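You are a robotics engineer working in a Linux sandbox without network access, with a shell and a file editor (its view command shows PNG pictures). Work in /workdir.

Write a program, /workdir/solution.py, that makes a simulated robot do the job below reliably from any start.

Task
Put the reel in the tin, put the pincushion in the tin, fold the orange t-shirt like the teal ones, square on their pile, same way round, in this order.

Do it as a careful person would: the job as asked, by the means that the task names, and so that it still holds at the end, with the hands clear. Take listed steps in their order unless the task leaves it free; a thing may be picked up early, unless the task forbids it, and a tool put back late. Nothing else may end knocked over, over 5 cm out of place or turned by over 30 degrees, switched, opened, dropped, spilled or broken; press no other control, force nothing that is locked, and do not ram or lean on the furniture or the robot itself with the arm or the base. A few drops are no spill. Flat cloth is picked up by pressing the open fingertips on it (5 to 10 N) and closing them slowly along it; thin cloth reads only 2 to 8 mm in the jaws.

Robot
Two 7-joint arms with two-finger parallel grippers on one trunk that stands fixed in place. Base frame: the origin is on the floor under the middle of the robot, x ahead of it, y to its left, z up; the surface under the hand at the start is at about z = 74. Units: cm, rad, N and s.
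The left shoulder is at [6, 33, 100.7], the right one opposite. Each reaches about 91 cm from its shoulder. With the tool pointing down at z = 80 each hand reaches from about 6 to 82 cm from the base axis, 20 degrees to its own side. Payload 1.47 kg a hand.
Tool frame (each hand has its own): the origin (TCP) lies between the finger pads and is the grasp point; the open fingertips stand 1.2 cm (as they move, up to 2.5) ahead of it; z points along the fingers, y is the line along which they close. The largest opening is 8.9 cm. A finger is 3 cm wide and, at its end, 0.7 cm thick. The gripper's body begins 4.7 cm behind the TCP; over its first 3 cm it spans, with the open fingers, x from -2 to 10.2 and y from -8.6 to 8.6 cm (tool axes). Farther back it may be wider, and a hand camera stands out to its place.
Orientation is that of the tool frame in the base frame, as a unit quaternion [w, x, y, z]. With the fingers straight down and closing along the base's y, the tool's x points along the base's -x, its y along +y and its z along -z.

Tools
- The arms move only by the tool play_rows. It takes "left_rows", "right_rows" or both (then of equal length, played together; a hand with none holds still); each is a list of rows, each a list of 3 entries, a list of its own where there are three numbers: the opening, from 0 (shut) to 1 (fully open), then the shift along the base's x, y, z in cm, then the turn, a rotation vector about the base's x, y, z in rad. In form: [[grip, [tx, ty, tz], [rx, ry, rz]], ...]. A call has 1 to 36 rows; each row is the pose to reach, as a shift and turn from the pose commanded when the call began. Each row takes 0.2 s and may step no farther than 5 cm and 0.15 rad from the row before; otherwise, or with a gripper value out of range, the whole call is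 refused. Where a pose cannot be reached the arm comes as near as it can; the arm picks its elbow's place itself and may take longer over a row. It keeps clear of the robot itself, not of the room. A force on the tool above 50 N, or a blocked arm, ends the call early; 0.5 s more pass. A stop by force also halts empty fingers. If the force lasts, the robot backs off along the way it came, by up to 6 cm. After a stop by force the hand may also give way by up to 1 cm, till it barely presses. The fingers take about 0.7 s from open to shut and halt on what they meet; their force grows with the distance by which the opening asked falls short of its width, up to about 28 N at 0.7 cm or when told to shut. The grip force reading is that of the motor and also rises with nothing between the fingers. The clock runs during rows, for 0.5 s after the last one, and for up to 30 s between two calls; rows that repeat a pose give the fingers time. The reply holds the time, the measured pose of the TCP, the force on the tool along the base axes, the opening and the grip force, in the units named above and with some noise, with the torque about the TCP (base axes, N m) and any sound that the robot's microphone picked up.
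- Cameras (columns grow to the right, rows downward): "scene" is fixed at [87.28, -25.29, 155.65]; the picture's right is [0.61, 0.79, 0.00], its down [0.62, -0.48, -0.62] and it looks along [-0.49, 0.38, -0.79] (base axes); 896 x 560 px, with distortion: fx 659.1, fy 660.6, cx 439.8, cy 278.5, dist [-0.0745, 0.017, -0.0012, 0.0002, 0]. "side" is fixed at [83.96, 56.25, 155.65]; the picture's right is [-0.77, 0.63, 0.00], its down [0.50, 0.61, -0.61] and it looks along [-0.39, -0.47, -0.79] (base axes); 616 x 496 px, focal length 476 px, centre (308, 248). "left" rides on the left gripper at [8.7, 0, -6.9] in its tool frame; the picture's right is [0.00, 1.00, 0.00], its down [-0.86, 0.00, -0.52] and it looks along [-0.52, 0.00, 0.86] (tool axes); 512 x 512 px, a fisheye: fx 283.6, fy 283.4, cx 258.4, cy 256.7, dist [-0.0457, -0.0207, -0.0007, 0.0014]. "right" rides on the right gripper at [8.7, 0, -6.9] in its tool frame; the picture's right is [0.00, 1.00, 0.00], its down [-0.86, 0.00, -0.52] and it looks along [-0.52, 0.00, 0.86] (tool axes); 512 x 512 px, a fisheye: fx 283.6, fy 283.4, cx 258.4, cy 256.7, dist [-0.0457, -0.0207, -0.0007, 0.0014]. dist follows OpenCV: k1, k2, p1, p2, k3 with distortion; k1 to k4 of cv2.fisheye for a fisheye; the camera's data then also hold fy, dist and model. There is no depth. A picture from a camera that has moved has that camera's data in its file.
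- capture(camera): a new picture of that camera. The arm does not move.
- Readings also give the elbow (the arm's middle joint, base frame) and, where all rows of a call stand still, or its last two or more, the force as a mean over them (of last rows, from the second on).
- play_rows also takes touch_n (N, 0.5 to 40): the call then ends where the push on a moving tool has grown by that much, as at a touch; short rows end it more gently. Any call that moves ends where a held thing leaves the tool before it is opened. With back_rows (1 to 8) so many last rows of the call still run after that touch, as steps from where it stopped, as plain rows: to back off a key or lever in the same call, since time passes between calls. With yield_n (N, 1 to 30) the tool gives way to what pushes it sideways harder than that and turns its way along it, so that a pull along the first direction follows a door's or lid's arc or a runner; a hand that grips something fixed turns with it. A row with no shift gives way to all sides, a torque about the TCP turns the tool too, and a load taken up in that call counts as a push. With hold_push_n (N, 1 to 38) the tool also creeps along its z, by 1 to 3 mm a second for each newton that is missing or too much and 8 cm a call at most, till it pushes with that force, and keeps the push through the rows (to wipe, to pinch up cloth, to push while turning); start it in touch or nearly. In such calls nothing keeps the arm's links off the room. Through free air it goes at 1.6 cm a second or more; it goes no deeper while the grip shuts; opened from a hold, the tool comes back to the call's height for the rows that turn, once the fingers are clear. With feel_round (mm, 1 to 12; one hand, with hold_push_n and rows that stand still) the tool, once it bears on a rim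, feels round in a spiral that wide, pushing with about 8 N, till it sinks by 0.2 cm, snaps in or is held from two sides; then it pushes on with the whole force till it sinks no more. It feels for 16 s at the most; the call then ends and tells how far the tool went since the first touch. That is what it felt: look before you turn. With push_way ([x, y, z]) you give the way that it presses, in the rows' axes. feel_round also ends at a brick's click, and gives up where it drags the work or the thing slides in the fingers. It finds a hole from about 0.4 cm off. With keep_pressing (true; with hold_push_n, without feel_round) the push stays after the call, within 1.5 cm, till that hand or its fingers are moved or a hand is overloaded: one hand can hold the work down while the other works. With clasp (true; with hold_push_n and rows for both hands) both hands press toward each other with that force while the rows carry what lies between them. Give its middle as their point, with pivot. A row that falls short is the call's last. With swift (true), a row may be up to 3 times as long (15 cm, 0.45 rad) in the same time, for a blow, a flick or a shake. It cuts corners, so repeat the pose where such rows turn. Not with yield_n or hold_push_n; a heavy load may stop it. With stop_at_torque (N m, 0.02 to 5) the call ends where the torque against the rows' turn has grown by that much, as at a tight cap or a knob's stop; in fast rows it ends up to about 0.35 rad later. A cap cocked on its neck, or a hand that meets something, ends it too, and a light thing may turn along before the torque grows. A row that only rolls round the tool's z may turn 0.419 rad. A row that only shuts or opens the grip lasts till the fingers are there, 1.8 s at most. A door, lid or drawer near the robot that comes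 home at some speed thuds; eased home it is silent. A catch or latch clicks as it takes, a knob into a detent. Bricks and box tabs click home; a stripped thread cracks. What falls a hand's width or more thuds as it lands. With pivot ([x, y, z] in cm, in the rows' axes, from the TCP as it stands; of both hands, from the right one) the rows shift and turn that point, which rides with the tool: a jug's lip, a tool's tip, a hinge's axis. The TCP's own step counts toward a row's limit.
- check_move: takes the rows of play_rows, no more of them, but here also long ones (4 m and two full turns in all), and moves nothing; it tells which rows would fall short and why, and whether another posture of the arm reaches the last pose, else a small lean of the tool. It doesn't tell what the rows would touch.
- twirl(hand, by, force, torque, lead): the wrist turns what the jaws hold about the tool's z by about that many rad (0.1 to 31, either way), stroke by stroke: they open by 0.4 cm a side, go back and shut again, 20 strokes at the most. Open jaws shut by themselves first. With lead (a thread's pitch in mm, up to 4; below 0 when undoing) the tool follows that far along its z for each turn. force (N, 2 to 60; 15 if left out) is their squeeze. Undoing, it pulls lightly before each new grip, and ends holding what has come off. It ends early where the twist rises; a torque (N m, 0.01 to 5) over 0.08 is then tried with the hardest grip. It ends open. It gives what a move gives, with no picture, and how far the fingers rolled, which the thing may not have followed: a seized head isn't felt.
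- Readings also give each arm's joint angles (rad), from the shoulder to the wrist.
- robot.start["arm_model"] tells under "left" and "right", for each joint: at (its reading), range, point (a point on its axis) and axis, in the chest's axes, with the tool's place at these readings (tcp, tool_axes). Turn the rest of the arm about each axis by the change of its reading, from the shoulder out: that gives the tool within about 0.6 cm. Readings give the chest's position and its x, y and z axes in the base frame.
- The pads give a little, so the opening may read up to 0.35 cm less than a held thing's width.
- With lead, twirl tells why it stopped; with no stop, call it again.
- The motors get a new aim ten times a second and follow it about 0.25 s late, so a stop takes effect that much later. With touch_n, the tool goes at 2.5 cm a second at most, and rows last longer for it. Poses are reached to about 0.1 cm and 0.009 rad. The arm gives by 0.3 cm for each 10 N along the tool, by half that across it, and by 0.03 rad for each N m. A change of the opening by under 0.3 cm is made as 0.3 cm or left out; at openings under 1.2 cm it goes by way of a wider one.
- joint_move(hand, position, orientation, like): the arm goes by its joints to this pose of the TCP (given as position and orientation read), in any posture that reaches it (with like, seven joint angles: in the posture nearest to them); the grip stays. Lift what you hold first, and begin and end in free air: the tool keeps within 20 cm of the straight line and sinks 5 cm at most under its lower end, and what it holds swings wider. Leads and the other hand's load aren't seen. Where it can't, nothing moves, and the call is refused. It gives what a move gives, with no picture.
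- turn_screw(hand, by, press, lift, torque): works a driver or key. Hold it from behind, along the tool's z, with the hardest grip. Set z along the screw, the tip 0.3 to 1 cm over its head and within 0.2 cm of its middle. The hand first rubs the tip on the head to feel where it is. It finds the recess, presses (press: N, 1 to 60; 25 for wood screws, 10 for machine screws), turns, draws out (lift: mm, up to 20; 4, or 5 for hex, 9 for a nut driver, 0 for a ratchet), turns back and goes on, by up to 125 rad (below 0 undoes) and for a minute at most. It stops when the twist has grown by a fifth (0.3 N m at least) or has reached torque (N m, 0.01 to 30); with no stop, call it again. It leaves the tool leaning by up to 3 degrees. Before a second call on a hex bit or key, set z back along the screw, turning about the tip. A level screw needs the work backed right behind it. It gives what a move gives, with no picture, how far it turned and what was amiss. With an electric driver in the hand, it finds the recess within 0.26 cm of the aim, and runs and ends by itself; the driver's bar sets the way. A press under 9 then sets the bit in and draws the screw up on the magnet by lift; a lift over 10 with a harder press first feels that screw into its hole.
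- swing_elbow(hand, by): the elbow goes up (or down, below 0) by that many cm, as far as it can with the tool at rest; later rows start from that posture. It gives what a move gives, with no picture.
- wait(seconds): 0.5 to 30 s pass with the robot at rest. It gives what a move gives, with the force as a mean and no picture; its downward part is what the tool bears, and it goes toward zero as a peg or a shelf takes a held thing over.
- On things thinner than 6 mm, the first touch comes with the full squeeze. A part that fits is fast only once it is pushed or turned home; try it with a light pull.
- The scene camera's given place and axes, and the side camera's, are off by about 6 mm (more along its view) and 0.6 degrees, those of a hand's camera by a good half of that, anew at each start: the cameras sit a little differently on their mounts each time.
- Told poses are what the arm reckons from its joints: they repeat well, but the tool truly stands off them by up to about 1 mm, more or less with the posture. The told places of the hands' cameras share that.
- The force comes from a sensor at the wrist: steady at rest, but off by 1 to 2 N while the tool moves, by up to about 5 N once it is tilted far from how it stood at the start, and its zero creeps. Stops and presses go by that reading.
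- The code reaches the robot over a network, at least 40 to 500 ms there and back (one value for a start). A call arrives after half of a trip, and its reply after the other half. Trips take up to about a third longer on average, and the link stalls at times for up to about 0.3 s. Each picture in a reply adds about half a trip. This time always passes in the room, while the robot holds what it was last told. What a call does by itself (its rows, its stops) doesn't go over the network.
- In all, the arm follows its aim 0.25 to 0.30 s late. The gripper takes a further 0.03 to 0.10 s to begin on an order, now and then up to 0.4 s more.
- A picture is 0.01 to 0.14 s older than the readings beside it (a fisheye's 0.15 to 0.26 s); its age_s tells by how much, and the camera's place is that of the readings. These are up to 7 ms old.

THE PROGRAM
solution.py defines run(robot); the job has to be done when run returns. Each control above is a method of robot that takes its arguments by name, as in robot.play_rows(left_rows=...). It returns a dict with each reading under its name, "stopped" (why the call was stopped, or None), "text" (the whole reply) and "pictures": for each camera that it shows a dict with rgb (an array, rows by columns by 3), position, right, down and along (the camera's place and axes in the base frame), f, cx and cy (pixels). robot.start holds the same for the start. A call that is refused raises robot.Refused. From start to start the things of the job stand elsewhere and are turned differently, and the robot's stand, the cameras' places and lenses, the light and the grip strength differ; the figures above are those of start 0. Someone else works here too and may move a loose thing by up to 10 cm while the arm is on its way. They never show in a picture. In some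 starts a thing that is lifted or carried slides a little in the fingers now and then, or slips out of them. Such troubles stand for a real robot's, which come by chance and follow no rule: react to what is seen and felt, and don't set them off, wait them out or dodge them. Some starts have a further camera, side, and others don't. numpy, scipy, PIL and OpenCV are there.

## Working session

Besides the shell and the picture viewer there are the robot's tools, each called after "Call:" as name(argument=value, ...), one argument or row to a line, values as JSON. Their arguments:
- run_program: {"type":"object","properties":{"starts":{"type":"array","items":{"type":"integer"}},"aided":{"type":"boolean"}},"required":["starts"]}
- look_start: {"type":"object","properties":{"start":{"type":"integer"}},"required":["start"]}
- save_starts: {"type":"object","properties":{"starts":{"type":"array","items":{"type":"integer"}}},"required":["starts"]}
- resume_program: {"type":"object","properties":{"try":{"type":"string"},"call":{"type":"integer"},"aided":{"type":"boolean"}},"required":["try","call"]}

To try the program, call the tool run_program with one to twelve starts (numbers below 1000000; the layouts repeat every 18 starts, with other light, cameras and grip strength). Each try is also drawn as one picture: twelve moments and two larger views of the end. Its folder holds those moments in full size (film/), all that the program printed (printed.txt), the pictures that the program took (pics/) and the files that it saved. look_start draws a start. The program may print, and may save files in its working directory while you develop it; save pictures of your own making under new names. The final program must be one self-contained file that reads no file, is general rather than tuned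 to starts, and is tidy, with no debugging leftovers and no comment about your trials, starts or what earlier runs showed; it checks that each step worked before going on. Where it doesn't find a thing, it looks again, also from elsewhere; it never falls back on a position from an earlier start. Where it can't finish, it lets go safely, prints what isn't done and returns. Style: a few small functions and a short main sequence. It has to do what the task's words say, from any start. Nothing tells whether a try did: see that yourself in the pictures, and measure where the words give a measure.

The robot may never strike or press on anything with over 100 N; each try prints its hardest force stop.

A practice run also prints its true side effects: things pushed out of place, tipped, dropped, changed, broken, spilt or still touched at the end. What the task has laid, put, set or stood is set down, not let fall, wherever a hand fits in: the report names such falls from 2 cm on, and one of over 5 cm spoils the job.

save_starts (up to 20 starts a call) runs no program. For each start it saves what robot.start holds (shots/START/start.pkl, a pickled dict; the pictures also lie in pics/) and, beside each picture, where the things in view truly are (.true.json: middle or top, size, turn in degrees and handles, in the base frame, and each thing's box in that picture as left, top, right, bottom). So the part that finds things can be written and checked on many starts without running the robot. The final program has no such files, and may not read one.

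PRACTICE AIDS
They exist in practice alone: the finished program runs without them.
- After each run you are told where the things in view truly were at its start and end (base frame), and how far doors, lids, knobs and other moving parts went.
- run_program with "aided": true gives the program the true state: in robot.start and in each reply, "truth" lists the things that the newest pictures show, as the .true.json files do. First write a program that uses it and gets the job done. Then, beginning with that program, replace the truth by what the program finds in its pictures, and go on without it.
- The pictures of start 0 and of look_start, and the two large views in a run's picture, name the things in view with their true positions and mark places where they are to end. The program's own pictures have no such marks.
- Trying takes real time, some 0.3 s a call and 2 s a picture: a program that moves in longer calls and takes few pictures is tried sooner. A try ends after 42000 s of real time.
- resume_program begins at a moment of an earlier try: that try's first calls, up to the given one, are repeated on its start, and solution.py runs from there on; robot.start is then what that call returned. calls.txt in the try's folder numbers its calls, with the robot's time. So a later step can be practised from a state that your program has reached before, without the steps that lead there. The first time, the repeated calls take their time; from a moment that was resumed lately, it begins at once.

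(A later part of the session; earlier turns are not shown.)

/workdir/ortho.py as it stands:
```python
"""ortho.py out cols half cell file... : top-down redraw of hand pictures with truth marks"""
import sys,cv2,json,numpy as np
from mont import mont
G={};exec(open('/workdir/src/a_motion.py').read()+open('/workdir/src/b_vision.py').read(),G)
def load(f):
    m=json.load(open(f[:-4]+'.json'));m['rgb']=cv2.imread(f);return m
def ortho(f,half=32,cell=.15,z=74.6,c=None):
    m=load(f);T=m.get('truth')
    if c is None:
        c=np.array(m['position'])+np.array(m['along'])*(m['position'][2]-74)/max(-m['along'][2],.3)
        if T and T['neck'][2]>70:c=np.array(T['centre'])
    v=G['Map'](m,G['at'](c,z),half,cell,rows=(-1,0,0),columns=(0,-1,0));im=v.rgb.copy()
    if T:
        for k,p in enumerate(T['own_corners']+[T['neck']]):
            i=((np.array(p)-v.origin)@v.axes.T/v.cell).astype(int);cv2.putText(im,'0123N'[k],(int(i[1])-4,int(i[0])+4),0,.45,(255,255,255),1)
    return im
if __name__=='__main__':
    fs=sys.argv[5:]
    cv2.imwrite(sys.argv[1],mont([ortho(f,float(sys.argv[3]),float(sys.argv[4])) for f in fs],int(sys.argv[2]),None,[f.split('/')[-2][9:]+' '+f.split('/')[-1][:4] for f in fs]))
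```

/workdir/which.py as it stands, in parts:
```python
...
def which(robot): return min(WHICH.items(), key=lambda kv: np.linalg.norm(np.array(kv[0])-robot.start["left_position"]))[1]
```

```bash
cd /workdir
cat st2.py; for s in 24 27 34; do echo == $s; grep '^M' runs/017_start$s/log.txt | sed -n '/M flat/,$p' | cut -c1-230; done
```

```text
"""st2.py out run cols half cell pattern starts... : ortho hand pictures whose caller matches, one row per start"""
import sys,glob,json,cv2,re,os
from ortho import *
out,run,cols,half,cell,pat=sys.argv[1:7];cols=int(cols)
ims=[];labs=[]
def ok(f):
    m=json.load(open(f[:-4]+'.json'))
    if not re.search(pat,' '.join(m['who'])): return False
    T=m.get('truth');Z=os.environ.get('Z')
    return not Z or (T and (T['centre'][2]>78)==(Z=='top') and np.hypot(*(np.array(T['centre'])-m['position'])[:2])<25)
for s in sys.argv[7:]:
    fs=[f for f in sorted(glob.glob(f'runs/{run}_start{s}/c*_*t.png')) if ok(f)]
    fs=fs[:cols] if os.environ.get('FIRST') else fs[-cols:]
    row=[]
    for f in fs:
        m=load(f);T=m.get('truth');z=74.8;c=None
        if T: c=np.array(T['centre']);z=max(74.8,c[2])
        row.append(ortho(f,float(half),float(cell),z,c))
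    labs+=[s+' '+f.split('/')[-1][:4] for f in fs]+['']*(cols-len(fs))
    ims+=row+[np.zeros((10,10,3),np.uint8)]*(cols-len(fs))
cv2.imwrite(out,mont(ims,cols*int(os.environ.get('K',1)),None,labs))
== 24
M flat t155 True (s-6.7 d45.9 a180) [[0.8,-14.3],[1.0,15.0],[33.6,23.9],[34.7,-20.1],[42.7,-0.3]] z77.0
M grip True [0.54]
M side [30.0,-21.5] [30.0,0.2]
M grip True [0.27]
M side [31.5,24.8] [31.5,-3.5]
M strip t184 (s-6.4 d45.5 a180) [14.4,13.3,9.8,9.5,9.4] [13.2,13.3,8.8,9.4,9.0] L [43.1,42.0,42.3]
M grip False [3.2]
M side [6.6,-15.2] [3.0,-3.0]
M grip True [0.31]
M side [6.4,14.0] [3.0,3.0]
M strip t206 (s-1.3 d45.5 a-171) [11.7,11.5,11.0,10.0,9.3] [12.1,10.4,7.5,9.0,9.2] L [43.3,42.3,42.6]
M grip False [3.2]
M side [7.3,-16.8] [3.0,-3.0]
M strip t215 (s-1.3 d45.5 a-171) [11.8,11.7,11.1,10.0,9.3] [12.6,10.7,7.4,9.0,9.2] L [43.1,42.1,42.3]
M press 0.7 [-0.4,-0.6,4.3]
M slide (s-3.2 d33.6 a-171) (s-2.4 d38.0 a-174) ()
M strip t227 (s-0.6 d50.5 a-173) [12.0,11.8,11.3,10.1,9.3] [12.8,10.9,7.5,8.9,9.2] L [43.3,42.3,42.3]
M grip True [0.31, 0.65]
M  stage 0 [-42.3,-0.0] [[-3.9,11.8],[-3.8,-6.2],[-34.6,5.6],[-35.1,-3.5],[-42.7,1.4]] z77.7 [-0.1,0.2]
M  stage 1 [-21.2,-0.0] [[-3.6,11.8],[-3.8,-6.2],[-14.3,-1.4],[-17.6,2.2],[-21.4,1.3]] z95.5 [0.0,-0.1]
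M  stage 2 [-9.3,0.0] [[-3.6,11.8],[-3.8,-6.2],[-9.7,-1.1],[-16.9,3.2],[-9.6,1.3]] z89.6 [0.0,0.4]
M  stage 3 [0.0,0.0] [[-0.5,11.5],[-2.1,-6.7],[-7.7,-1.1],[-13.2,3.3],[-0.4,1.3]] z79.6 [-0.1,1.0]
M end [78.9,-0.9,74.0] [99.0,14.1,0.0]
M across 16.1 (s-3.3 d29.1 a7)
M see t253 orange 1.2 (s-4.5 d29.4 a5) [21.7,21.7] ends [11.7,12.2] [10.1,11.4,12.4] [10.3,11.6,10.8]  [[7.0,12.9],[6.0,-5.4],[0.2,0.1],[-5.3,4.3],[10.8,2.6]] z79.5
M  stage 4 [[-0.5,11.5],[-2.1,-6.8],[-7.7,-1.1],[-13.1,3.3],[2.9,1.0]] z79.5
M see t256 teal 4.2 (s-38.3 d36.2 a-12) [20.6,17.0] ends [10.8,10.6] [8.3,8.8,9.0] [8.4,8.7,8.9] [('[0.1,0.3]', 0), ('[1.2,-0.9]', -3)] 
M press -0.2 [-1.7,-0.4,4.4]
M slide (s-38.3 d36.2 a-12) (s-27.5 d19.6 a8) (4.2,)
M see t270 teal 4.2 (s-27.7 d20.5 a3) [20.4,17.1] ends [10.7,10.6] [8.3,8.8,9.1] [8.4,8.7,9.0] [('[0.2,0.3]', 0), ('[1.5,-0.4]', -3)] 
M see t272 orange 1.2 (s-4.4 d29.4 a5) [21.8,21.8] ends [11.7,12.2] [10.3,11.4,12.3] [10.5,11.6,10.8]  [[7.0,12.9],[5.9,-5.4],[0.2,0.1],[-5.4,4.3],[10.7,2.5]] z79.5
M grip True [0.85, 0.82]
M see t297 orange 5.4 (s-27.4 d20.0 a5) [21.3,20.9] ends [11.7,11.1] [9.4,11.2,11.3] [10.0,10.7,10.4] [('[0.6,-0.1]', -2), ('[2.0,-0.8]', -5)] [[8.2,9.8],[6.7,-6.1],[3.0,0.4],[0.4,4.5],[10.0,0.6]] z82.5
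M misfit 3.2 [-1.1,-1.6] [0.1,3.2]
M see t298 teal+orange 5.2 (s-27.4 d20.1 a5) [21.4,21.0] ends [11.8,11.3] [9.4,11.2,11.4] [10.1,10.8,10.4] [('[0.6,-0.0]', -2), ('[2.0,-0.8]', -5)] [[8.2,9.9],[6.7,-6.1],[3.0,0.4],[0.4,4.5],[10.0,0.7]] z82.5
M press 0.2 [-1.1,-0.5,5.2]
M slide (s-27.4 d20.1 a5) (s-38.2 d36.2 a-11) (4.9,)
M see t311 teal+orange 5.2 (s-37.1 d34.4 a-5) [22.0,20.3] ends [11.8,11.6] [9.2,10.7,11.1] [10.0,10.2,10.2] [('[0.0,0.5]', 0), ('[1.1,-0.7]', -3)] [[7.2,10.8],[6.6,-5.7],[2.6,0.7],[-0.3,4.9],[10.4,0.7]] z83.4
M press 0.2 [-0.8,0.1,4.0]
M slide (s-37.1 d34.4 a-5) (s-38.2 d36.2 a-11) (4.9,)
M see t321 teal+orange 5.2 (s-37.3 d34.8 a-4) [22.0,20.4] ends [11.9,11.7] [9.5,11.1,11.1] [10.0,10.2,10.4] [('[-0.2,0.6]', 0), ('[0.9,-0.6]', -3)] [[7.0,10.9],[6.4,-5.6],[2.5,0.8],[-0.6,5.0],[10.4,0.4]] z83.4
M tin slid
== 27
M flat t192 True (s-7.0 d45.1 a-178) [[-0.6,-14.8],[0.5,15.2],[33.9,23.7],[31.4,-22.3],[42.2,-0.2]] z76.1
M grip True [0.32]
M side [30.0,-24.3] [30.0,3.0]
M grip True [0.25]
M side [32.0,24.5] [32.0,-3.2]
M strip t226 (s-7.1 d45.6 a-179) [13.5,13.6,9.4,9.7,9.8] [15.5,12.6,9.7,9.5,9.4] L [43.8,42.7,43.1]
M grip False [3.19]
M side [4.6,-15.1] [3.0,-3.0]
M grip True [0.25]
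M side [5.8,15.1] [3.0,3.0]
M strip t250 (s-3.2 d45.6 a-173) [11.9,11.8,11.1,10.2,9.7] [12.4,10.2,8.3,9.0,9.5] L [44.2,43.1,43.6]
M grip False [3.19]
M side [4.4,-15.5] [3.0,-3.0]
M strip t262 (s-3.3 d45.7 a-173) [11.8,11.8,11.0,10.2,9.8] [12.4,10.3,8.3,9.0,9.4] L [44.3,43.4,43.5]
M press 0.5 [0.3,-0.1,3.3]
M slide (s-4.7 d33.8 a-173) (s-4.1 d37.7 a-176) ()
M strip t274 (s-2.5 d49.1 a-174) [12.0,11.9,11.1,10.3,9.7] [12.5,10.1,8.3,9.1,9.5] L [44.0,43.0,43.5]
M grip False [3.19, 3.19]
M across 13.5 None
M strip t291 (s-1.6 d47.8 a-172) [12.2,12.1,11.0,10.1,9.6] [12.1,9.9,8.5,9.3,9.8] L [42.9,43.1,43.7]
M press 0.5 [-0.2,-0.5,3.9]
M slide (s-3.3 d35.9 a-172) (s-2.9 d38.0 a-174) ()
M strip t303 (s-1.1 d49.4 a-172) [12.0,12.0,11.1,10.2,9.9] [12.5,10.3,8.4,9.1,9.6] L [43.7,43.3,43.9]
M grip True [0.11, 0.36]
M  stage 0 [-43.3,-0.0] [[-3.7,11.1],[-4.8,-6.3],[-36.8,4.1],[-34.5,-4.6],[-44.5,0.4]] z78.0 [-0.3,0.3]
M  stage 1 [-21.6,-0.0] [[-3.7,11.2],[-4.8,-6.3],[-20.1,0.7],[-24.1,9.8],[-22.7,0.5]] z97.5 [0.0,0.3]
M  stage 2 [-9.5,-0.0] [[-3.7,11.2],[-4.8,-6.3],[-8.5,1.2],[-16.1,9.7],[-10.6,0.5]] z89.9 [-0.5,0.4]
M  stage 3 [0.0,0.0] [[-2.7,12.0],[-2.2,-5.9],[-5.9,1.8],[-15.1,8.8],[-1.2,0.4]] z79.9 [0.2,0.6]
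M end [79.2,-2.1,74.0] [98.9,14.8,0.0]
M across 14.1 (s-3.9 d30.0 a8)
M see t333 orange 1.2 (s-5.1 d30.0 a14) [22.3,22.6] ends [11.7,12.8] [11.7,11.0,12.2] [11.0,12.0,10.9]  [[6.9,12.5],[5.4,-5.3],[2.7,2.8],[-5.8,10.7],[11.2,1.0]] z79.9
M  stage 4 [[-2.7,12.0],[-2.3,-5.9],[-5.9,1.8],[-15.1,8.8],[2.8,1.0]] z79.9
M see t336 teal 4.2 (s-42.8 d22.4 a23) [20.7,17.2] ends [10.8,10.7] [8.4,8.9,9.1] [8.5,8.8,9.0] [('[0.1,-0.1]', 0), ('[1.1,-1.0]', -2)] 
M press -0.4 [-1.4,0.2,5.3]
M slide (s-42.8 d22.4 a23) (s-31.7 d14.5 a3) (4.2,)
M see t351 teal 4.2 (s-32.2 d14.7 a4) [20.9,17.2] ends [10.9,10.9] [8.3,8.9,9.0] [8.4,8.8,9.0] [('[0.1,-0.2]', 1), ('[1.4,-0.8]', -2)] 
M see t353 orange 1.2 (s-5.1 d30.0 a14) [22.4,22.7] ends [11.7,12.7] [11.7,11.0,12.2] [11.0,12.0,10.8]  [[6.7,12.6],[5.4,-5.2],[2.6,2.9],[-5.9,10.7],[11.1,1.2]] z79.9
M grip True [0.72, 0.8]
M see t380 orange 5.4 (s-36.6 d14.9 a9) [21.9,13.7] ends [12.0,11.5] [5.4,2.3,7.7] [6.2,7.5,7.4] [('[0.6,4.2]', -4), ('[1.8,3.5]', -7)] [[8.2,15.5],[5.8,-2.0],[4.7,4.9],[-3.1,14.1],[10.6,4.0]] z82.3
M misfit 4.7 [-1.0,-2.8] [0.6,-4.7]
M see t385 teal+orange 5.2 (s-32.7 d14.4 a5) [22.6,20.9] ends [12.2,12.4] [9.3,11.0,11.3] [10.1,10.3,10.8] [('[0.5,0.2]', 0), ('[1.8,-0.4]', -3)] [[7.3,12.1],[6.1,-5.6],[4.5,1.3],[-3.8,9.8],[10.5,0.7]] z82.3
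M press 0.0 [0.4,0.0,4.5]
M slide (s-32.7 d14.4 a5) (s-42.8 d22.4 a24) (4.9,)
M see t398 teal+orange 5.2 (s-41.6 d21.3 a25) [22.3,21.0] ends [12.1,12.4] [9.5,11.3,11.4] [9.9,10.7,10.9] [('[0.2,0.4]', 0), ('[1.0,-0.5]', -3)] [[6.9,12.3],[6.0,-5.6],[4.4,1.1],[-4.2,10.1],[10.5,0.2]] z82.2
== 34
M flat t179 True (s-4.3 d46.0 a-180) [[0.3,-14.9],[1.0,13.8],[32.1,14.9],[34.1,-21.2],[42.0,-0.1]] z77.0
M grip True [0.38]
M side [30.0,-22.4] [31.5,1.1]
M grip True [0.45]
M side [30.0,19.0] [31.5,2.3]
M strip t210 (s-6.3 d45.2 a172) [11.9,12.4,8.4,9.2,9.9] [11.1,12.5,8.6,8.8,8.8] L [42.2,41.1,39.9]
M grip False [3.2]
M side [6.9,-13.4] [3.0,-3.0]
M grip True [0.32]
M side [8.0,14.6] [3.0,3.0]
M strip t233 (s-0.9 d46.5 a-178) [9.8,10.0,10.1,9.4,9.3] [8.3,8.6,7.0,8.7,9.4] L [42.6,42.0,39.6]
M grip False [3.2]
M side [7.2,-13.8] [3.0,-3.0]
M strip t245 (s-0.8 d46.9 a-178) [9.9,10.1,10.3,9.6,9.4] [8.2,8.9,7.0,8.7,9.6] L [43.0,42.4,40.2]
M press 0.7 [-0.5,-0.2,3.8]
M slide (s-1.3 d34.9 a-178) (s-1.1 d37.3 a-180) ()
M strip t259 (s-0.7 d48.6 a-178) [10.5,10.3,10.1,9.5,9.4] [8.7,8.8,7.1,8.6,9.4] L [42.6,42.0,41.1]
M grip True [0.32, 0.35]
M  stage 0 [-42.8,-0.0] [[-8.4,12.0],[-5.4,-3.4],[-38.4,-6.1],[-38.7,-2.4],[-43.4,1.2]] z78.8 [0.1,-0.1]
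M  stage 1 [-21.4,-0.0] [[-8.2,12.1],[-5.3,-3.7],[-19.6,-9.0],[-15.9,11.9],[-22.0,1.2]] z96.0 [0.0,-0.4]
M  stage 2 [-9.4,-0.0] [[-8.2,12.1],[-5.3,-3.6],[-7.9,-7.1],[-8.9,11.3],[-10.1,1.2]] z90.1 [-0.3,-0.1]
M  stage 3 [0.0,0.0] [[-6.8,12.4],[-3.8,-2.7],[-5.4,-7.8],[-7.2,10.5],[-0.7,1.2]] z80.2 [0.0,0.2]
M end [79.4,-0.4,74.0] [99.9,4.5,0.0]
M across 15.4 (s-1.4 d29.2 a2)
M see t288 orange 1.2 (s-1.1 d28.9 a0) [21.0,20.5] ends [11.4,11.0] [8.6,11.5,11.0] [9.8,10.5,8.8]  [[1.1,12.1],[4.5,-2.8],[3.1,-8.0],[0.8,10.2],[8.7,0.6]] z78.9
M  stage 4 [[-6.8,12.4],[-3.9,-2.6],[-5.5,-7.7],[-7.2,10.5],[0.4,0.7]] z78.9
M see t290 teal 4.2 (s-39.8 d35.4 a-17) [20.8,17.1] ends [10.9,10.8] [8.4,8.9,9.1] [8.5,8.8,9.0] [('[-0.1,0.4]', 0), ('[0.9,-0.5]', -3)] 
M press -0.3 [-1.5,0.2,4.5]
M slide (s-39.8 d35.4 a-17) (s-25.6 d21.0 a11) (4.2,)
M see t305 teal 4.2 (s-25.8 d21.0 a10) [20.7,17.1] ends [10.8,10.8] [8.4,8.9,9.1] [8.5,8.7,9.0] [('[0.1,0.2]', 0), ('[1.5,-0.1]', -2)] 
M see t308 orange 1.2 (s-1.2 d29.1 a0) [21.0,20.7] ends [11.4,11.0] [8.6,11.5,11.0] [9.8,10.7,8.8]  [[0.9,12.2],[4.3,-2.7],[2.8,-7.9],[0.6,10.3],[8.4,0.7]] z78.9
M grip True [0.77, 0.8]
M see t331 orange 5.4 (s-25.5 d20.5 a12) [21.5,19.3] ends [12.0,10.9] [8.3,10.7,10.3] [9.0,9.9,8.7] [('[0.5,-0.1]', -3), ('[1.9,-0.5]', -5)] [[1.1,8.5],[5.3,-3.2],[6.5,-4.4],[1.9,9.7],[8.1,0.8]] z82.0
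M misfit 2.2 [-1.3,-0.7] [0.1,2.2]
M see t333 teal+orange 5.2 (s-25.5 d20.5 a12) [21.7,19.4] ends [12.0,11.1] [8.4,10.7,10.5] [9.0,9.9,9.4] [('[0.5,-0.1]', -3), ('[1.9,-0.4]', -5)] [[1.0,8.5],[5.3,-3.2],[6.5,-4.4],[1.8,9.7],[8.1,0.8]] z82.0
M press 0.4 [-0.9,-0.1,4.4]
M slide (s-25.5 d20.5 a12) (s-39.6 d35.3 a-17) (4.9,)
M see t350 teal+orange 5.2 (s-33.9 d29.7 a11) [22.0,21.1] ends [12.1,12.1] [9.6,12.1,10.6] [9.6,11.4,10.5] [('[-1.1,1.2]', -4), ('[0.2,0.7]', -7)] [[-0.2,9.8],[4.5,-4.4],[6.0,-6.4],[0.3,11.0],[10.9,-3.1]] z84.3
M press 0.4 [-1.0,0.3,5.6]
M slide (s-33.9 d29.7 a11) (s-39.6 d35.3 a-17) (4.9,)
M see t363 teal+orange 5.2 (s-34.3 d29.8 a9) [22.1,21.3] ends [11.7,12.1] [10.0,12.9,9.8] [9.4,11.0,11.1] [('[-1.2,1.6]', -3), ('[0.1,1.2]', -6)] [[-0.3,10.2],[4.7,-4.4],[6.3,-7.0],[1.0,12.6],[10.5,-5.2]] z82.9
M press 0.1 [-1.7,-0.7,5.2]
M slide (s-34.3 d29.8 a9) (s-39.6 d35.3 a-17) (4.9,)
M see t377 teal+orange 5.2 (s-38.4 d34.3 a-8) [22.2,21.1] ends [11.7,12.1] [10.0,12.7,9.7] [9.5,10.7,11.0] [('[-1.3,1.8]', -2), ('[-0.2,0.6]', -4)] [[-0.4,10.4],[4.7,-4.1],[6.3,-6.8],[0.7,12.4],[10.4,-5.2]] z82.4
M press 0.2 [0.3,0.5,3.7]
M slide (s-38.4 d34.3 a-8) (s-39.6 d35.3 a-17) (4.9,)
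```

```bash
cd /workdir; for s in 24 34; do echo == $s; awk '/M strip/{n++} n==1' runs/017_start$s/log.txt | cut -c1-260 | head -24; done; echo; for s in 18 19 20 21 22 23 25 29 33; do echo == $s; grep '^M' runs/017_start$s/log.txt | sed -n '/M flat/,/M across/p' | grep -E 'grip|side|strip|flat' | cut -c1-150; done
```

```text
== 24
M strip t184 (s-6.4 d45.5 a180) [14.4,13.3,9.8,9.5,9.4] [13.2,13.3,8.8,9.4,9.0] L [43.1,42.0,42.3]
#102 play_ 10 ['pinch:984', 'turn_in:1235'] t=187.7 r=3141 R[79.2,8.8,82.2] F[-0.6,0.3,3.2] o=5.03 e=-16 q=[0.7,1.2,-0.3,1.1,-0.3,0.0,1.1]
#103 play_ 3 ['pinch:986', 'turn_in:1235'] t=189.0 r=3159 R[79.2,8.7,77.6] F[-0.3,-0.4,7.2] o=5.03 e=-16 q=[0.7,1.3,-0.3,1.0,-0.2,0.0,1.1]
#104 play_ 4 ['pinch:991', 'turn_in:1235'] t=190.4 r=3212 R[79.1,6.3,77.0] F[-0.4,0.4,3.1] o=0.0 e=-16 q=[0.7,1.3,-0.3,1.1,-0.3,-0.1,1.1]
#105 play_ 5 ['let_go:1004', 'pinch:993'] t=192.2 r=3258 R[79.0,8.3,86.6] F[-0.3,0.4,3.1] o=3.2 e=-17 q=[0.7,1.1,-0.3,1.1,-0.3,0.1,1.0]
M grip False [3.2]
M side [6.6,-15.2] [3.0,-3.0]
#106 play_ 9 ['pinch:984', 'turn_in:1235'] t=194.5 r=3265 R[80.8,-18.8,81.4] F[0.3,0.0,1.5] o=4.93 e=-28 q=[0.2,1.0,0.1,1.1,-0.2,0.8,0.3]
#107 play_ 3 ['pinch:986', 'turn_in:1235'] t=195.7 r=3287 R[80.9,-18.8,76.8] F[0.1,-0.3,4.8] o=4.93 e=-28 q=[0.2,1.1,0.1,1.1,-0.2,0.7,0.3]
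#108 play_ 4 ['pinch:991', 'turn_in:1235'] t=197.1 r=3334 R[80.8,-16.4,77.0] F[0.1,-1.9,8.5] o=0.31 e=-27 q=[0.2,1.1,0.1,1.0,-0.2,0.7,0.3]
M grip True [0.31]
#109 play_ 7 ['turn_in:1239', 'fold_corner:1260'] t=199.9 r=3443 R[83.2,-8.2,77.7] F[-0.3,0.1,1.7] o=0.31 e=-22 q=[0.4,1.2,-0.1,1.0,-0.3,0.4,0.6]
#110 play_ 6 ['let_go:1004', 'turn_in:1241'] t=203.1 r=3510 R[83.1,-4.6,86.6] F[0.1,0.0,2.0] o=3.23 e=-22 q=[0.4,1.1,-0.1,0.9,-0.3,0.6,0.6]
M side [6.4,14.0] [3.0,3.0]
#111 play_ 9 ['look_at_cloth:789', 'see_strip:1265'] t=205.5 r=3515 R[58.7,-8.8,111.8] F[0.1,-0.1,-0.2] o=3.23 e=-28 q=[0.3,0.3,0.1,1.3,-0.0,1.4,0.0]
#112 pic c112_right ['look_at_cloth:789', 'see_strip:1265'] [[[83.0, 12.4, 74.2], [87.4, -4.8, 75.5], [54.9, 0.3, 75.9], [56.3, -8.7, 76.0]], [45.9, -6.1, 74.2], 0.56, 77.5]
== 34
M strip t210 (s-6.3 d45.2 a172) [11.9,12.4,8.4,9.2,9.9] [11.1,12.5,8.6,8.8,8.8] L [42.2,41.1,39.9]
#103 play_ 10 ['pinch:984', 'turn_in:1235'] t=213.8 r=3929 R[79.4,8.5,82.1] F[-0.2,-0.3,-0.2] o=4.86 e=-18 q=[0.6,1.2,-0.1,1.0,-0.7,0.0,1.4]
#104 play_ 3 ['pinch:986', 'turn_in:1235'] t=215.1 r=3950 R[79.6,8.7,77.8] F[-0.3,-1.1,3.9] o=4.86 e=-18 q=[0.6,1.3,-0.2,0.9,-0.6,0.0,1.4]
#105 play_ 4 ['pinch:991', 'turn_in:1235'] t=217.5 r=4034 R[79.5,6.1,77.2] F[-0.2,-0.1,-0.1] o=0.0 e=-18 q=[0.6,1.3,-0.2,1.1,-0.6,-0.1,1.4]
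#106 play_ 5 ['let_go:1004', 'pinch:993'] t=220.0 r=4085 R[79.4,8.0,86.8] F[-0.2,-0.3,0.0] o=3.2 e=-20 q=[0.5,1.1,-0.1,1.1,-0.7,0.1,1.3]
M grip False [3.2]
M side [6.9,-13.4] [3.0,-3.0]
#107 play_ 9 ['pinch:984', 'turn_in:1235'] t=222.6 r=4090 R[79.9,-17.6,81.5] F[-0.2,0.5,0.0] o=4.96 e=-30 q=[0.0,1.1,0.4,1.0,-0.5,0.9,0.4]
#108 play_ 3 ['pinch:986', 'turn_in:1235'] t=223.9 r=4107 R[79.9,-17.7,76.8] F[-0.5,0.1,4.7] o=4.96 e=-30 q=[0.0,1.1,0.3,1.0,-0.5,0.8,0.4]
#109 play_ 4 ['pinch:991', 'turn_in:1235'] t=225.5 r=4164 R[79.9,-15.5,77.0] F[-0.3,-1.7,7.9] o=0.32 e=-29 q=[0.1,1.1,0.3,1.0,-0.5,0.8,0.5]
M grip True [0.32]
#110 play_ 7 ['turn_in:1239', 'fold_corner:1260'] t=227.6 r=4248 R[83.6,-6.4,77.8] F[-0.5,-0.5,1.1] o=0.35 e=-23 q=[0.3,1.2,-0.0,1.0,-0.7,0.3,0.9]
#111 play_ 6 ['let_go:1004', 'turn_in:1241'] t=230.1 r=4321 R[83.4,-2.9,86.6] F[-0.2,0.2,0.6] o=3.23 e=-23 q=[0.3,1.1,0.1,1.0,-0.7,0.5,0.9]
M side [8.0,14.6] [3.0,3.0]
#112 play_ 8 ['look_at_cloth:789', 'see_strip:1265'] t=232.7 r=4327 R[59.3,-7.2,112.0] F[-0.2,-0.1,0.6] o=3.23 e=-29 q=[0.1,0.4,0.5,1.2,-0.2,1.5,0.1]
#113 pic c113_right ['look_at_cloth:789', 'see_strip:1265'] [[[82.8, 11.4, 74.3], [86.7, -3.9, 75.8], [54.3, -8.0, 76.0], [53.8, -4.3, 75.5]], [46.7, -1.2, 74.4], 0.5, 78.6]

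== 18
M flat t154 True (s-0.4 d45.1 a-179) [[-0.0,-14.4],[0.8,13.9],[30.5,21.0],[33.2,-21.4],[42.8,-0.1]] z76.8
M grip True [0.41]
M side [31.0,-23.6] [31.0,2.3]
M grip True [0.33]
M side [30.0,21.9] [30.0,-0.6]
M strip t187 (s-0.2 d45.6 a-178) [12.1,13.6,9.2,9.3,9.4] [13.9,12.0,9.2,8.8,8.7] L [43.1,42.7,43.7]
M grip True [0.22]
M side [5.6,-14.7] [3.0,-3.0]
M grip True [0.41]
M side [6.2,14.5] [3.0,3.0]
M strip t220 (s1.2 d47.1 a-175) [8.0,8.9,9.2,9.3,9.2] [8.7,9.0,8.8,8.9,8.9] L [43.7,43.2,44.0]
M strip t236 (s1.6 d48.8 a-176) [8.2,8.8,9.1,9.2,9.3] [8.7,9.1,8.9,8.9,8.8] L [43.5,42.9,43.8]
M grip True [0.37, 0.41]
== 19
M flat t171 True (s0.4 d45.0 a-179) [[-0.3,-14.3],[0.7,15.5],[30.7,16.7],[32.9,-23.1],[42.5,-0.2]] z77.8
M grip True [0.29]
M side [31.5,-25.1] [31.5,3.8]
M grip True [0.64]
M side [30.5,18.9] [30.5,2.4]
M strip t204 (s-1.8 d44.1 a177) [12.8,11.2,8.7,8.6,9.2] [13.1,12.3,10.8,9.3,8.3] L [41.9,41.4,41.3]
M grip True [0.4]
M side [5.9,14.6] [3.0,3.0]
M strip t219 (s3.0 d45.9 a-175) [8.7,9.5,9.6,9.5,9.1] [10.0,9.7,9.1,8.7,8.6] L [43.6,42.6,42.1]
M grip True [0.4]
M side [1.1,-12.4] [3.0,-3.0]
M strip t242 (s-1.0 d45.2 a179) [7.6,8.4,8.4,8.5,8.9] [5.0,7.8,10.0,9.5,8.8] L [42.3,41.7,41.8]
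M strip t257 (s-1.2 d48.9 a179) [7.4,8.4,8.5,8.7,8.7] [5.2,7.8,9.8,9.3,8.9] L [42.9,42.1,42.0]
M grip True [0.32, 0.24]
== 20
M flat t194 True (s42.0 d26.0 a-88) [[1.5,-12.9],[1.0,15.0],[33.1,15.7],[33.6,-23.3],[42.8,-1.0]] z76.8
M grip True [0.36]
M side [30.5,-23.9] [30.5,2.6]
M grip True [0.41]
M side [30.0,19.0] [30.0,2.3]
M strip t219 (s41.3 d27.0 a-88) [11.6,13.3,8.3,8.3,8.5] [14.3,11.2,10.0,9.5,8.7] L [41.0,41.4,42.1]
M grip True [0.32]
M side [6.0,-13.1] [3.0,-3.0]
M grip True [0.36]
M side [6.8,15.7] [3.0,3.0]
M strip t244 (s42.8 d26.2 a-88) [8.5,8.9,8.9,8.7,8.7] [8.4,8.7,8.9,9.0,8.8] L [42.1,42.1,42.6]
M strip t259 (s45.9 d28.2 a-104) [8.7,9.1,8.9,8.6,8.6] [8.2,8.7,9.2,9.1,8.4] L [41.3,41.5,42.0]
M grip True [0.48, 0.77]
== 21
M flat t196 True (s12.8 d44.5 a-178) [[-0.4,-15.3],[1.1,15.3],[34.0,23.9],[33.1,-23.1],[42.7,-0.6]] z76.1
M grip True [0.29]
M side [30.5,-24.1] [30.5,2.8]
M grip True [0.29]
M side [32.0,24.5] [32.0,-3.2]
M strip t223 (s12.5 d44.8 a-178) [13.8,12.5,9.4,9.4,9.4] [14.1,12.5,9.5,9.3,8.7] L [43.3,42.3,42.7]
M grip True [0.2]
M side [5.2,-14.6] [3.0,-3.0]
M grip True [0.29]
M side [5.7,14.5] [3.0,3.0]
M strip t248 (s14.4 d44.9 a-175) [8.2,8.8,9.3,9.3,9.2] [8.5,9.1,9.0,9.2,9.1] L [43.2,42.4,43.2]
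M strip t262 (s14.3 d49.1 a-178) [8.4,8.9,9.2,9.2,9.3] [8.4,9.2,9.2,9.1,8.8] L [43.2,42.4,43.1]
M grip True [0.4, 0.32]
== 22
M flat t221 True (s41.6 d23.3 a-91) [[1.3,-11.8],[0.3,14.3],[33.2,16.7],[30.8,-17.3],[41.7,-2.1]] z77.3
M grip True [0.43]
M side [30.0,-19.8] [31.5,-1.5]
M grip True [0.37]
M side [30.0,20.4] [31.5,0.9]
M strip t246 (s40.4 d23.6 a-94) [14.9,13.0,8.4,9.0,9.1] [13.3,12.7,8.9,9.6,10.1] L [40.7,41.8,41.4]
M grip True [0.47]
M side [5.9,-14.4] [3.0,-3.0]
M grip True [0.25]
M side [7.2,14.9] [3.0,3.0]
M strip t272 (s41.2 d23.1 a-94) [7.5,8.3,9.0,9.5,9.8] [8.0,8.4,8.5,9.0,9.5] L [41.6,42.2,42.2]
M strip t286 (s49.5 d23.5 a-99) [7.7,8.3,8.6,9.3,9.9] [6.4,8.2,8.9,9.1,9.4] L [43.0,43.5,44.0]
M strip t301 (s49.4 d23.7 a-103) [7.7,8.5,8.8,9.3,9.8] [6.6,8.2,8.9,9.2,9.5] L [42.6,43.1,43.5]
M grip True [0.19, 0.37]
== 23
M flat t167 True (s8.9 d41.0 a-179) [[0.4,-14.7],[0.9,14.5],[32.1,14.5],[34.3,-20.7],[42.2,1.0]] z76.4
M grip True [0.4]
M side [32.0,-22.4] [32.0,1.1]
M grip True [0.52]
M side [29.5,19.8] [29.5,1.5]
M strip t198 (s8.1 d39.7 a174) [14.5,12.3,9.6,9.0,9.1] [14.0,11.6,9.1,8.4,8.0] L [41.3,40.3,40.9]
M grip True [0.2]
M side [5.5,-13.9] [3.0,-3.0]
M grip True [0.56]
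M side [7.5,14.5] [3.0,3.0]
M strip t224 (s10.5 d41.6 a179) [5.2,6.3,9.0,9.2,9.0] [8.0,8.3,8.2,8.2,8.4] L [42.9,42.0,41.3]
M strip t238 (s10.5 d49.3 a-179) [5.7,6.5,9.1,9.0,9.1] [7.7,8.3,8.3,8.2,8.4] L [42.8,42.1,41.7]
M grip True [0.52, 0.36]
== 25
M flat t210 True (s1.7 d45.3 a179) [[1.3,-13.9],[1.3,14.9],[31.6,24.2],[34.1,-19.8],[43.1,1.3]] z76.6
M grip True [0.24]
M side [30.5,-22.3] [30.5,1.0]
M grip True [0.36]
M side [30.0,23.7] [30.0,-2.4]
M strip t248 (s1.6 d45.7 a178) [12.3,11.4,10.7,10.0,9.6] [12.5,11.7,10.6,9.9,9.6] L [44.0,42.6,43.0]
M grip True [0.24]
M side [1.6,-12.5] [3.0,-3.0]
M grip True [0.6]
M side [1.6,12.3] [3.0,3.0]
M strip t286 (s2.8 d46.1 a179) [4.7,7.5,10.5,10.3,9.5] [7.7,8.7,9.5,9.5,9.7] L [44.2,42.6,43.0]
M strip t301 (s2.6 d48.5 a179) [5.2,7.9,10.4,10.2,9.5] [7.7,8.9,9.6,9.6,9.5] L [44.3,42.8,43.1]
M grip True [0.32, 0.43]
== 29
M flat t208 True (s41.5 d26.5 a-90) [[3.0,-13.6],[1.2,14.9],[31.4,21.3],[32.6,-16.2],[43.4,-0.2]] z77.0
M grip True [0.36]
M side [30.0,-21.0] [31.5,-0.3]
M grip True [0.24]
M side [30.0,22.4] [31.5,-1.1]
M strip t234 (s41.4 d24.2 a-91) [12.6,11.8,10.9,9.9,9.6] [9.5,10.4,7.2,8.9,10.1] L [42.6,42.6,42.8]
M grip True [0.4]
M side [7.4,-14.2] [3.0,-3.0]
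M strip t248 (s42.1 d28.0 a-98) [9.8,9.5,9.3,9.4,9.5] [9.4,9.3,9.1,9.2,9.9] L [42.6,42.8,43.3]
M strip t262 (s43.8 d29.2 a-105) [9.9,9.7,9.3,9.5,9.5] [9.6,9.3,9.1,9.4,9.9] L [41.7,42.0,42.2]
M grip True [0.4, 0.48]
== 33
M flat t162 True (s10.4 d41.3 a-179) [[1.1,-15.2],[1.6,15.1],[31.6,20.6],[30.5,-19.7],[42.6,-0.5]] z76.9
M grip True [0.35]
M side [30.0,-23.1] [30.0,1.8]
M grip True [0.24]
M side [30.0,23.5] [30.0,-2.2]
M strip t185 (s9.7 d41.1 a178) [13.9,12.9,9.1,9.2,9.2] [13.5,12.3,9.4,8.8,8.6] L [43.0,41.4,42.2]
M grip False [3.19]
M side [6.0,-14.4] [3.0,-3.0]
M grip True [0.33]
M side [6.2,14.8] [3.0,3.0]
M strip t206 (s14.5 d40.6 a-175) [10.3,10.6,10.6,10.1,9.4] [11.2,9.2,7.4,8.1,8.8] L [43.7,41.8,41.6]
M grip True [0.2]
M side [7.0,-15.2] [3.0,-3.0]
M strip t220 (s9.3 d41.6 a177) [8.1,8.7,8.9,9.2,9.1] [8.6,8.8,8.9,9.1,9.0] L [43.5,42.1,42.7]
M strip t232 (s8.6 d49.6 a179) [8.4,8.9,9.1,9.1,9.1] [8.6,8.9,8.9,9.1,9.1] L [43.7,43.2,43.9]
M grip False [3.19, 3.23]
```

```bash
cd /workdir; for s in 27 33; do echo == $s; grep -B5 'M grip False' runs/017_start$s/log.txt | grep -v -E 'TEXT|^--' | sed -e 's/ e=[-0-9]* q=\[[^]]*\]//g' -e "s/ r=[0-9]*//" | cut -c1-200 | tail -12; done; echo; for s in 18 22 21 29; do echo == $s; grep -B3 'M grip True' runs/017_start$s/log.txt | grep  -E "'take:|M grip True \[.*,.*\]" | sed -e 's/ e=[-0-9]* q=\[[^]]*\]//g' -e "s/ r=[0-9]*//" | cut -c1-200 | tail -8; done
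```

```text
== 27
M strip t250 (s-3.2 d45.6 a-173) [11.9,11.8,11.1,10.2,9.7] [12.4,10.2,8.3,9.0,9.5] L [44.2,43.1,43.6]
#120 play_ 10 ['pinch:984', 'turn_in:1235'] t=253.6 R[79.8,7.7,82.2] F[0.7,0.1,0.4] o=4.85
#121 play_ 3 ['pinch:986', 'turn_in:1235'] t=254.9 R[79.9,8.0,77.7] F[0.7,-0.9,4.7] o=4.88
#122 play_ 4 ['pinch:991', 'turn_in:1235'] t=257.2 R[79.6,5.4,77.0] F[0.4,-0.1,0.8] o=0.0
#123 play_ 5 ['let_go:1004', 'pinch:993'] t=259.1 R[79.5,7.5,86.6] F[0.7,0.2,0.4] o=3.19
M grip False [3.19]
M strip t274 (s-2.5 d49.1 a-174) [12.0,11.9,11.1,10.3,9.7] [12.5,10.1,8.3,9.1,9.5] L [44.0,43.0,43.5]
#134 play_ 16 ['pinch:984', 'take:1311'] t=279.4 L[46.6,-0.4,81.7] F[0.2,-0.1,0.2] o=4.92 R[47.9,-13.7,81.9] F[0.4,-0.1,0.3] o=4.96
#135 play_ 3 ['pinch:986', 'take:1311'] t=280.7 L[46.6,-0.3,76.8] F[0.3,0.1,-0.3] o=4.92 R[47.8,-13.8,76.8] F[0.6,-0.1,0.5] o=4.96
#136 play_ 4 ['pinch:991', 'take:1311'] t=282.2 L[49.3,-0.2,76.8] F[-1.7,-1.0,7.8] o=0.0 R[50.4,-13.3,76.9] F[-1.7,-0.2,10.3] o=0.55
#137 play_ 5 ['let_go:1004', 'pinch:993'] t=284.1 L[47.2,-0.3,85.6] F[0.2,-0.1,0.1] o=3.19 R[48.2,-13.6,85.7] F[0.5,-0.1,0.4] o=3.19
M grip False [3.19, 3.19]
== 33
M strip t185 (s9.7 d41.1 a178) [13.9,12.9,9.1,9.2,9.2] [13.5,12.3,9.4,8.8,8.6] L [43.0,41.4,42.2]
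#101 play_ 10 ['pinch:984', 'turn_in:1235'] t=188.4 L[81.1,24.2,81.3] F[0.6,0.4,-0.7] o=4.95
#102 play_ 3 ['pinch:986', 'turn_in:1235'] t=189.6 L[81.2,24.2,76.8] F[0.3,0.0,4.0] o=4.99
#103 play_ 4 ['pinch:991', 'turn_in:1235'] t=191.1 L[81.2,21.9,77.0] F[1.5,1.3,6.5] o=0.0
#104 play_ 5 ['let_go:1004', 'pinch:993'] t=193.5 L[81.0,23.7,85.2] F[0.4,0.2,-0.6] o=3.19
M grip False [3.19]
#129 swing 0 ['raise_elbow:255', 'pinch:984'] t=237.8 R[52.9,2.6,81.7] F[0.5,-0.2,0.1] o=4.88
#130 play_ 3 ['pinch:986', 'take:1311'] t=239.2 L[52.9,16.2,76.8] F[0.3,-0.3,1.6] o=4.88 R[52.8,2.8,76.8] F[0.5,-0.2,0.5] o=4.88
#131 play_ 4 ['pinch:991', 'take:1311'] t=240.7 L[55.4,16.1,76.8] F[-0.9,-0.7,7.1] o=0.0 R[55.4,2.8,76.9] F[-1.3,0.3,8.2] o=0.44
#132 play_ 5 ['let_go:1004', 'pinch:993'] t=242.4 L[53.3,16.2,85.6] F[0.4,-0.1,0.4] o=3.19 R[53.2,2.7,85.6] F[0.0,0.2,-0.3] o=3.23
M grip False [3.19, 3.23]

== 18
M grip True [0.37, 0.33]
#116 play_ 17 ['pinch:984', 'take:1311'] t=241.1 L[46.7,6.0,81.8] F[-0.2,0.4,0.3] o=4.88 R[48.0,-7.4,81.7] F[-1.1,-0.8,-0.7] o=4.92
#117 play_ 3 ['pinch:986', 'take:1311'] t=243.3 L[46.7,5.8,76.8] F[0.0,0.5,0.8] o=4.88 R[48.0,-7.5,76.9] F[-0.9,-0.4,-0.2] o=4.92
#118 play_ 4 ['pinch:991', 'take:1311'] t=244.8 L[49.3,6.0,76.9] F[-1.9,0.0,7.7] o=0.37 R[50.5,-7.2,76.9] F[-2.9,-0.5,7.6] o=0.41
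M grip True [0.37, 0.41]
#146 play_ 3 ['pinch:986', 'take:1311'] t=296.6 L[59.5,6.4,77.0] F[-0.7,1.1,3.2] o=4.88 R[61.2,-6.7,77.0] F[-0.5,-0.5,1.1] o=4.88
#147 play_ 4 ['pinch:991', 'take:1311'] t=298.7 L[62.2,6.9,77.2] F[-1.0,0.7,5.8] o=0.81 R[63.7,-6.5,77.3] F[-2.9,0.0,7.8] o=0.7
M grip True [0.81, 0.7]
== 22
M grip True [0.25, 0.31]
#155 play_ 19 ['pinch:984', 'take:1311'] t=306.9 L[47.9,-35.4,81.8] F[0.0,-0.2,1.0] o=4.87 R[55.7,-46.0,81.9] F[0.0,-0.1,0.0] o=4.87
#156 play_ 3 ['pinch:986', 'take:1311'] t=308.2 L[47.9,-35.5,77.1] F[-0.9,1.0,5.3] o=4.87 R[55.6,-46.0,76.9] F[0.2,0.0,0.4] o=4.87
#157 play_ 4 ['pinch:991', 'take:1311'] t=309.8 L[49.9,-34.2,77.3] F[-0.6,-1.0,6.7] o=0.19 R[57.8,-44.8,77.0] F[-1.8,-1.3,8.7] o=0.37
M grip True [0.19, 0.37]
#196 play_ 3 ['pinch:986', 'take:1311'] t=380.1 L[51.9,-26.5,77.2] F[-0.3,-0.1,3.3] o=4.87 R[59.3,-37.0,77.2] F[0.0,-0.2,1.9] o=4.93
#197 play_ 4 ['pinch:991', 'take:1311'] t=381.8 L[53.6,-25.1,77.5] F[-1.8,-2.0,7.2] o=1.05 R[61.2,-35.5,77.3] F[-2.0,-1.1,8.8] o=0.65
M grip True [1.05, 0.65]
== 21
M grip True [0.32, 0.23]
#129 play_ 3 ['pinch:986', 'take:1311'] t=269.4 L[47.7,19.9,76.7] F[0.0,0.2,0.9] o=4.88 R[48.1,6.4,76.7] F[0.2,0.0,0.5] o=4.91
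#130 play_ 4 ['pinch:991', 'take:1311'] t=271.0 L[50.3,19.8,76.9] F[-2.4,0.1,9.4] o=0.4 R[50.6,6.8,76.8] F[-1.6,-0.3,7.7] o=0.32
M grip True [0.4, 0.32]
#158 play_ 16 ['pinch:984', 'take:1311'] t=320.4 L[53.1,20.1,82.0] F[-0.2,-0.5,0.2] o=4.97 R[54.4,6.7,82.2] F[0.0,0.3,0.3] o=4.88
#159 play_ 3 ['pinch:986', 'take:1311'] t=322.5 L[53.0,20.1,77.1] F[0.3,-0.4,0.2] o=4.97 R[54.2,6.8,77.0] F[0.9,1.0,2.5] o=4.88
#160 play_ 4 ['pinch:991', 'take:1311'] t=324.1 L[55.7,20.1,77.1] F[-1.3,-1.4,7.7] o=0.76 R[56.8,7.0,77.2] F[-2.1,0.7,8.6] o=0.79
M grip True [0.76, 0.79]
== 29
M grip True [0.24, 0.36]
#134 play_ 3 ['pinch:986', 'take:1311'] t=269.5 L[46.4,-36.4,77.0] F[-0.2,0.3,3.8] o=4.84 R[53.9,-47.2,77.0] F[-0.6,0.7,4.7] o=4.88
#135 play_ 4 ['pinch:991', 'take:1311'] t=271.1 L[48.5,-35.2,77.2] F[-1.2,-0.9,6.1] o=0.4 R[56.0,-45.9,77.1] F[-1.0,-0.8,9.4] o=0.48
M grip True [0.4, 0.48]
#173 play_ 3 ['pinch:986', 'take:1311'] t=335.1 L[47.5,-25.1,77.3] F[-0.2,-0.3,1.5] o=4.8 R[51.4,-37.4,77.3] F[-1.4,0.8,5.6] o=4.92
#174 play_ 4 ['pinch:991', 'take:1311'] t=336.9 L[50.0,-24.7,77.5] F[-1.5,-1.5,7.3] o=0.84 R[53.7,-36.9,77.4] F[-0.6,-0.4,8.0] o=0.72
M grip True [0.84, 0.72]
```

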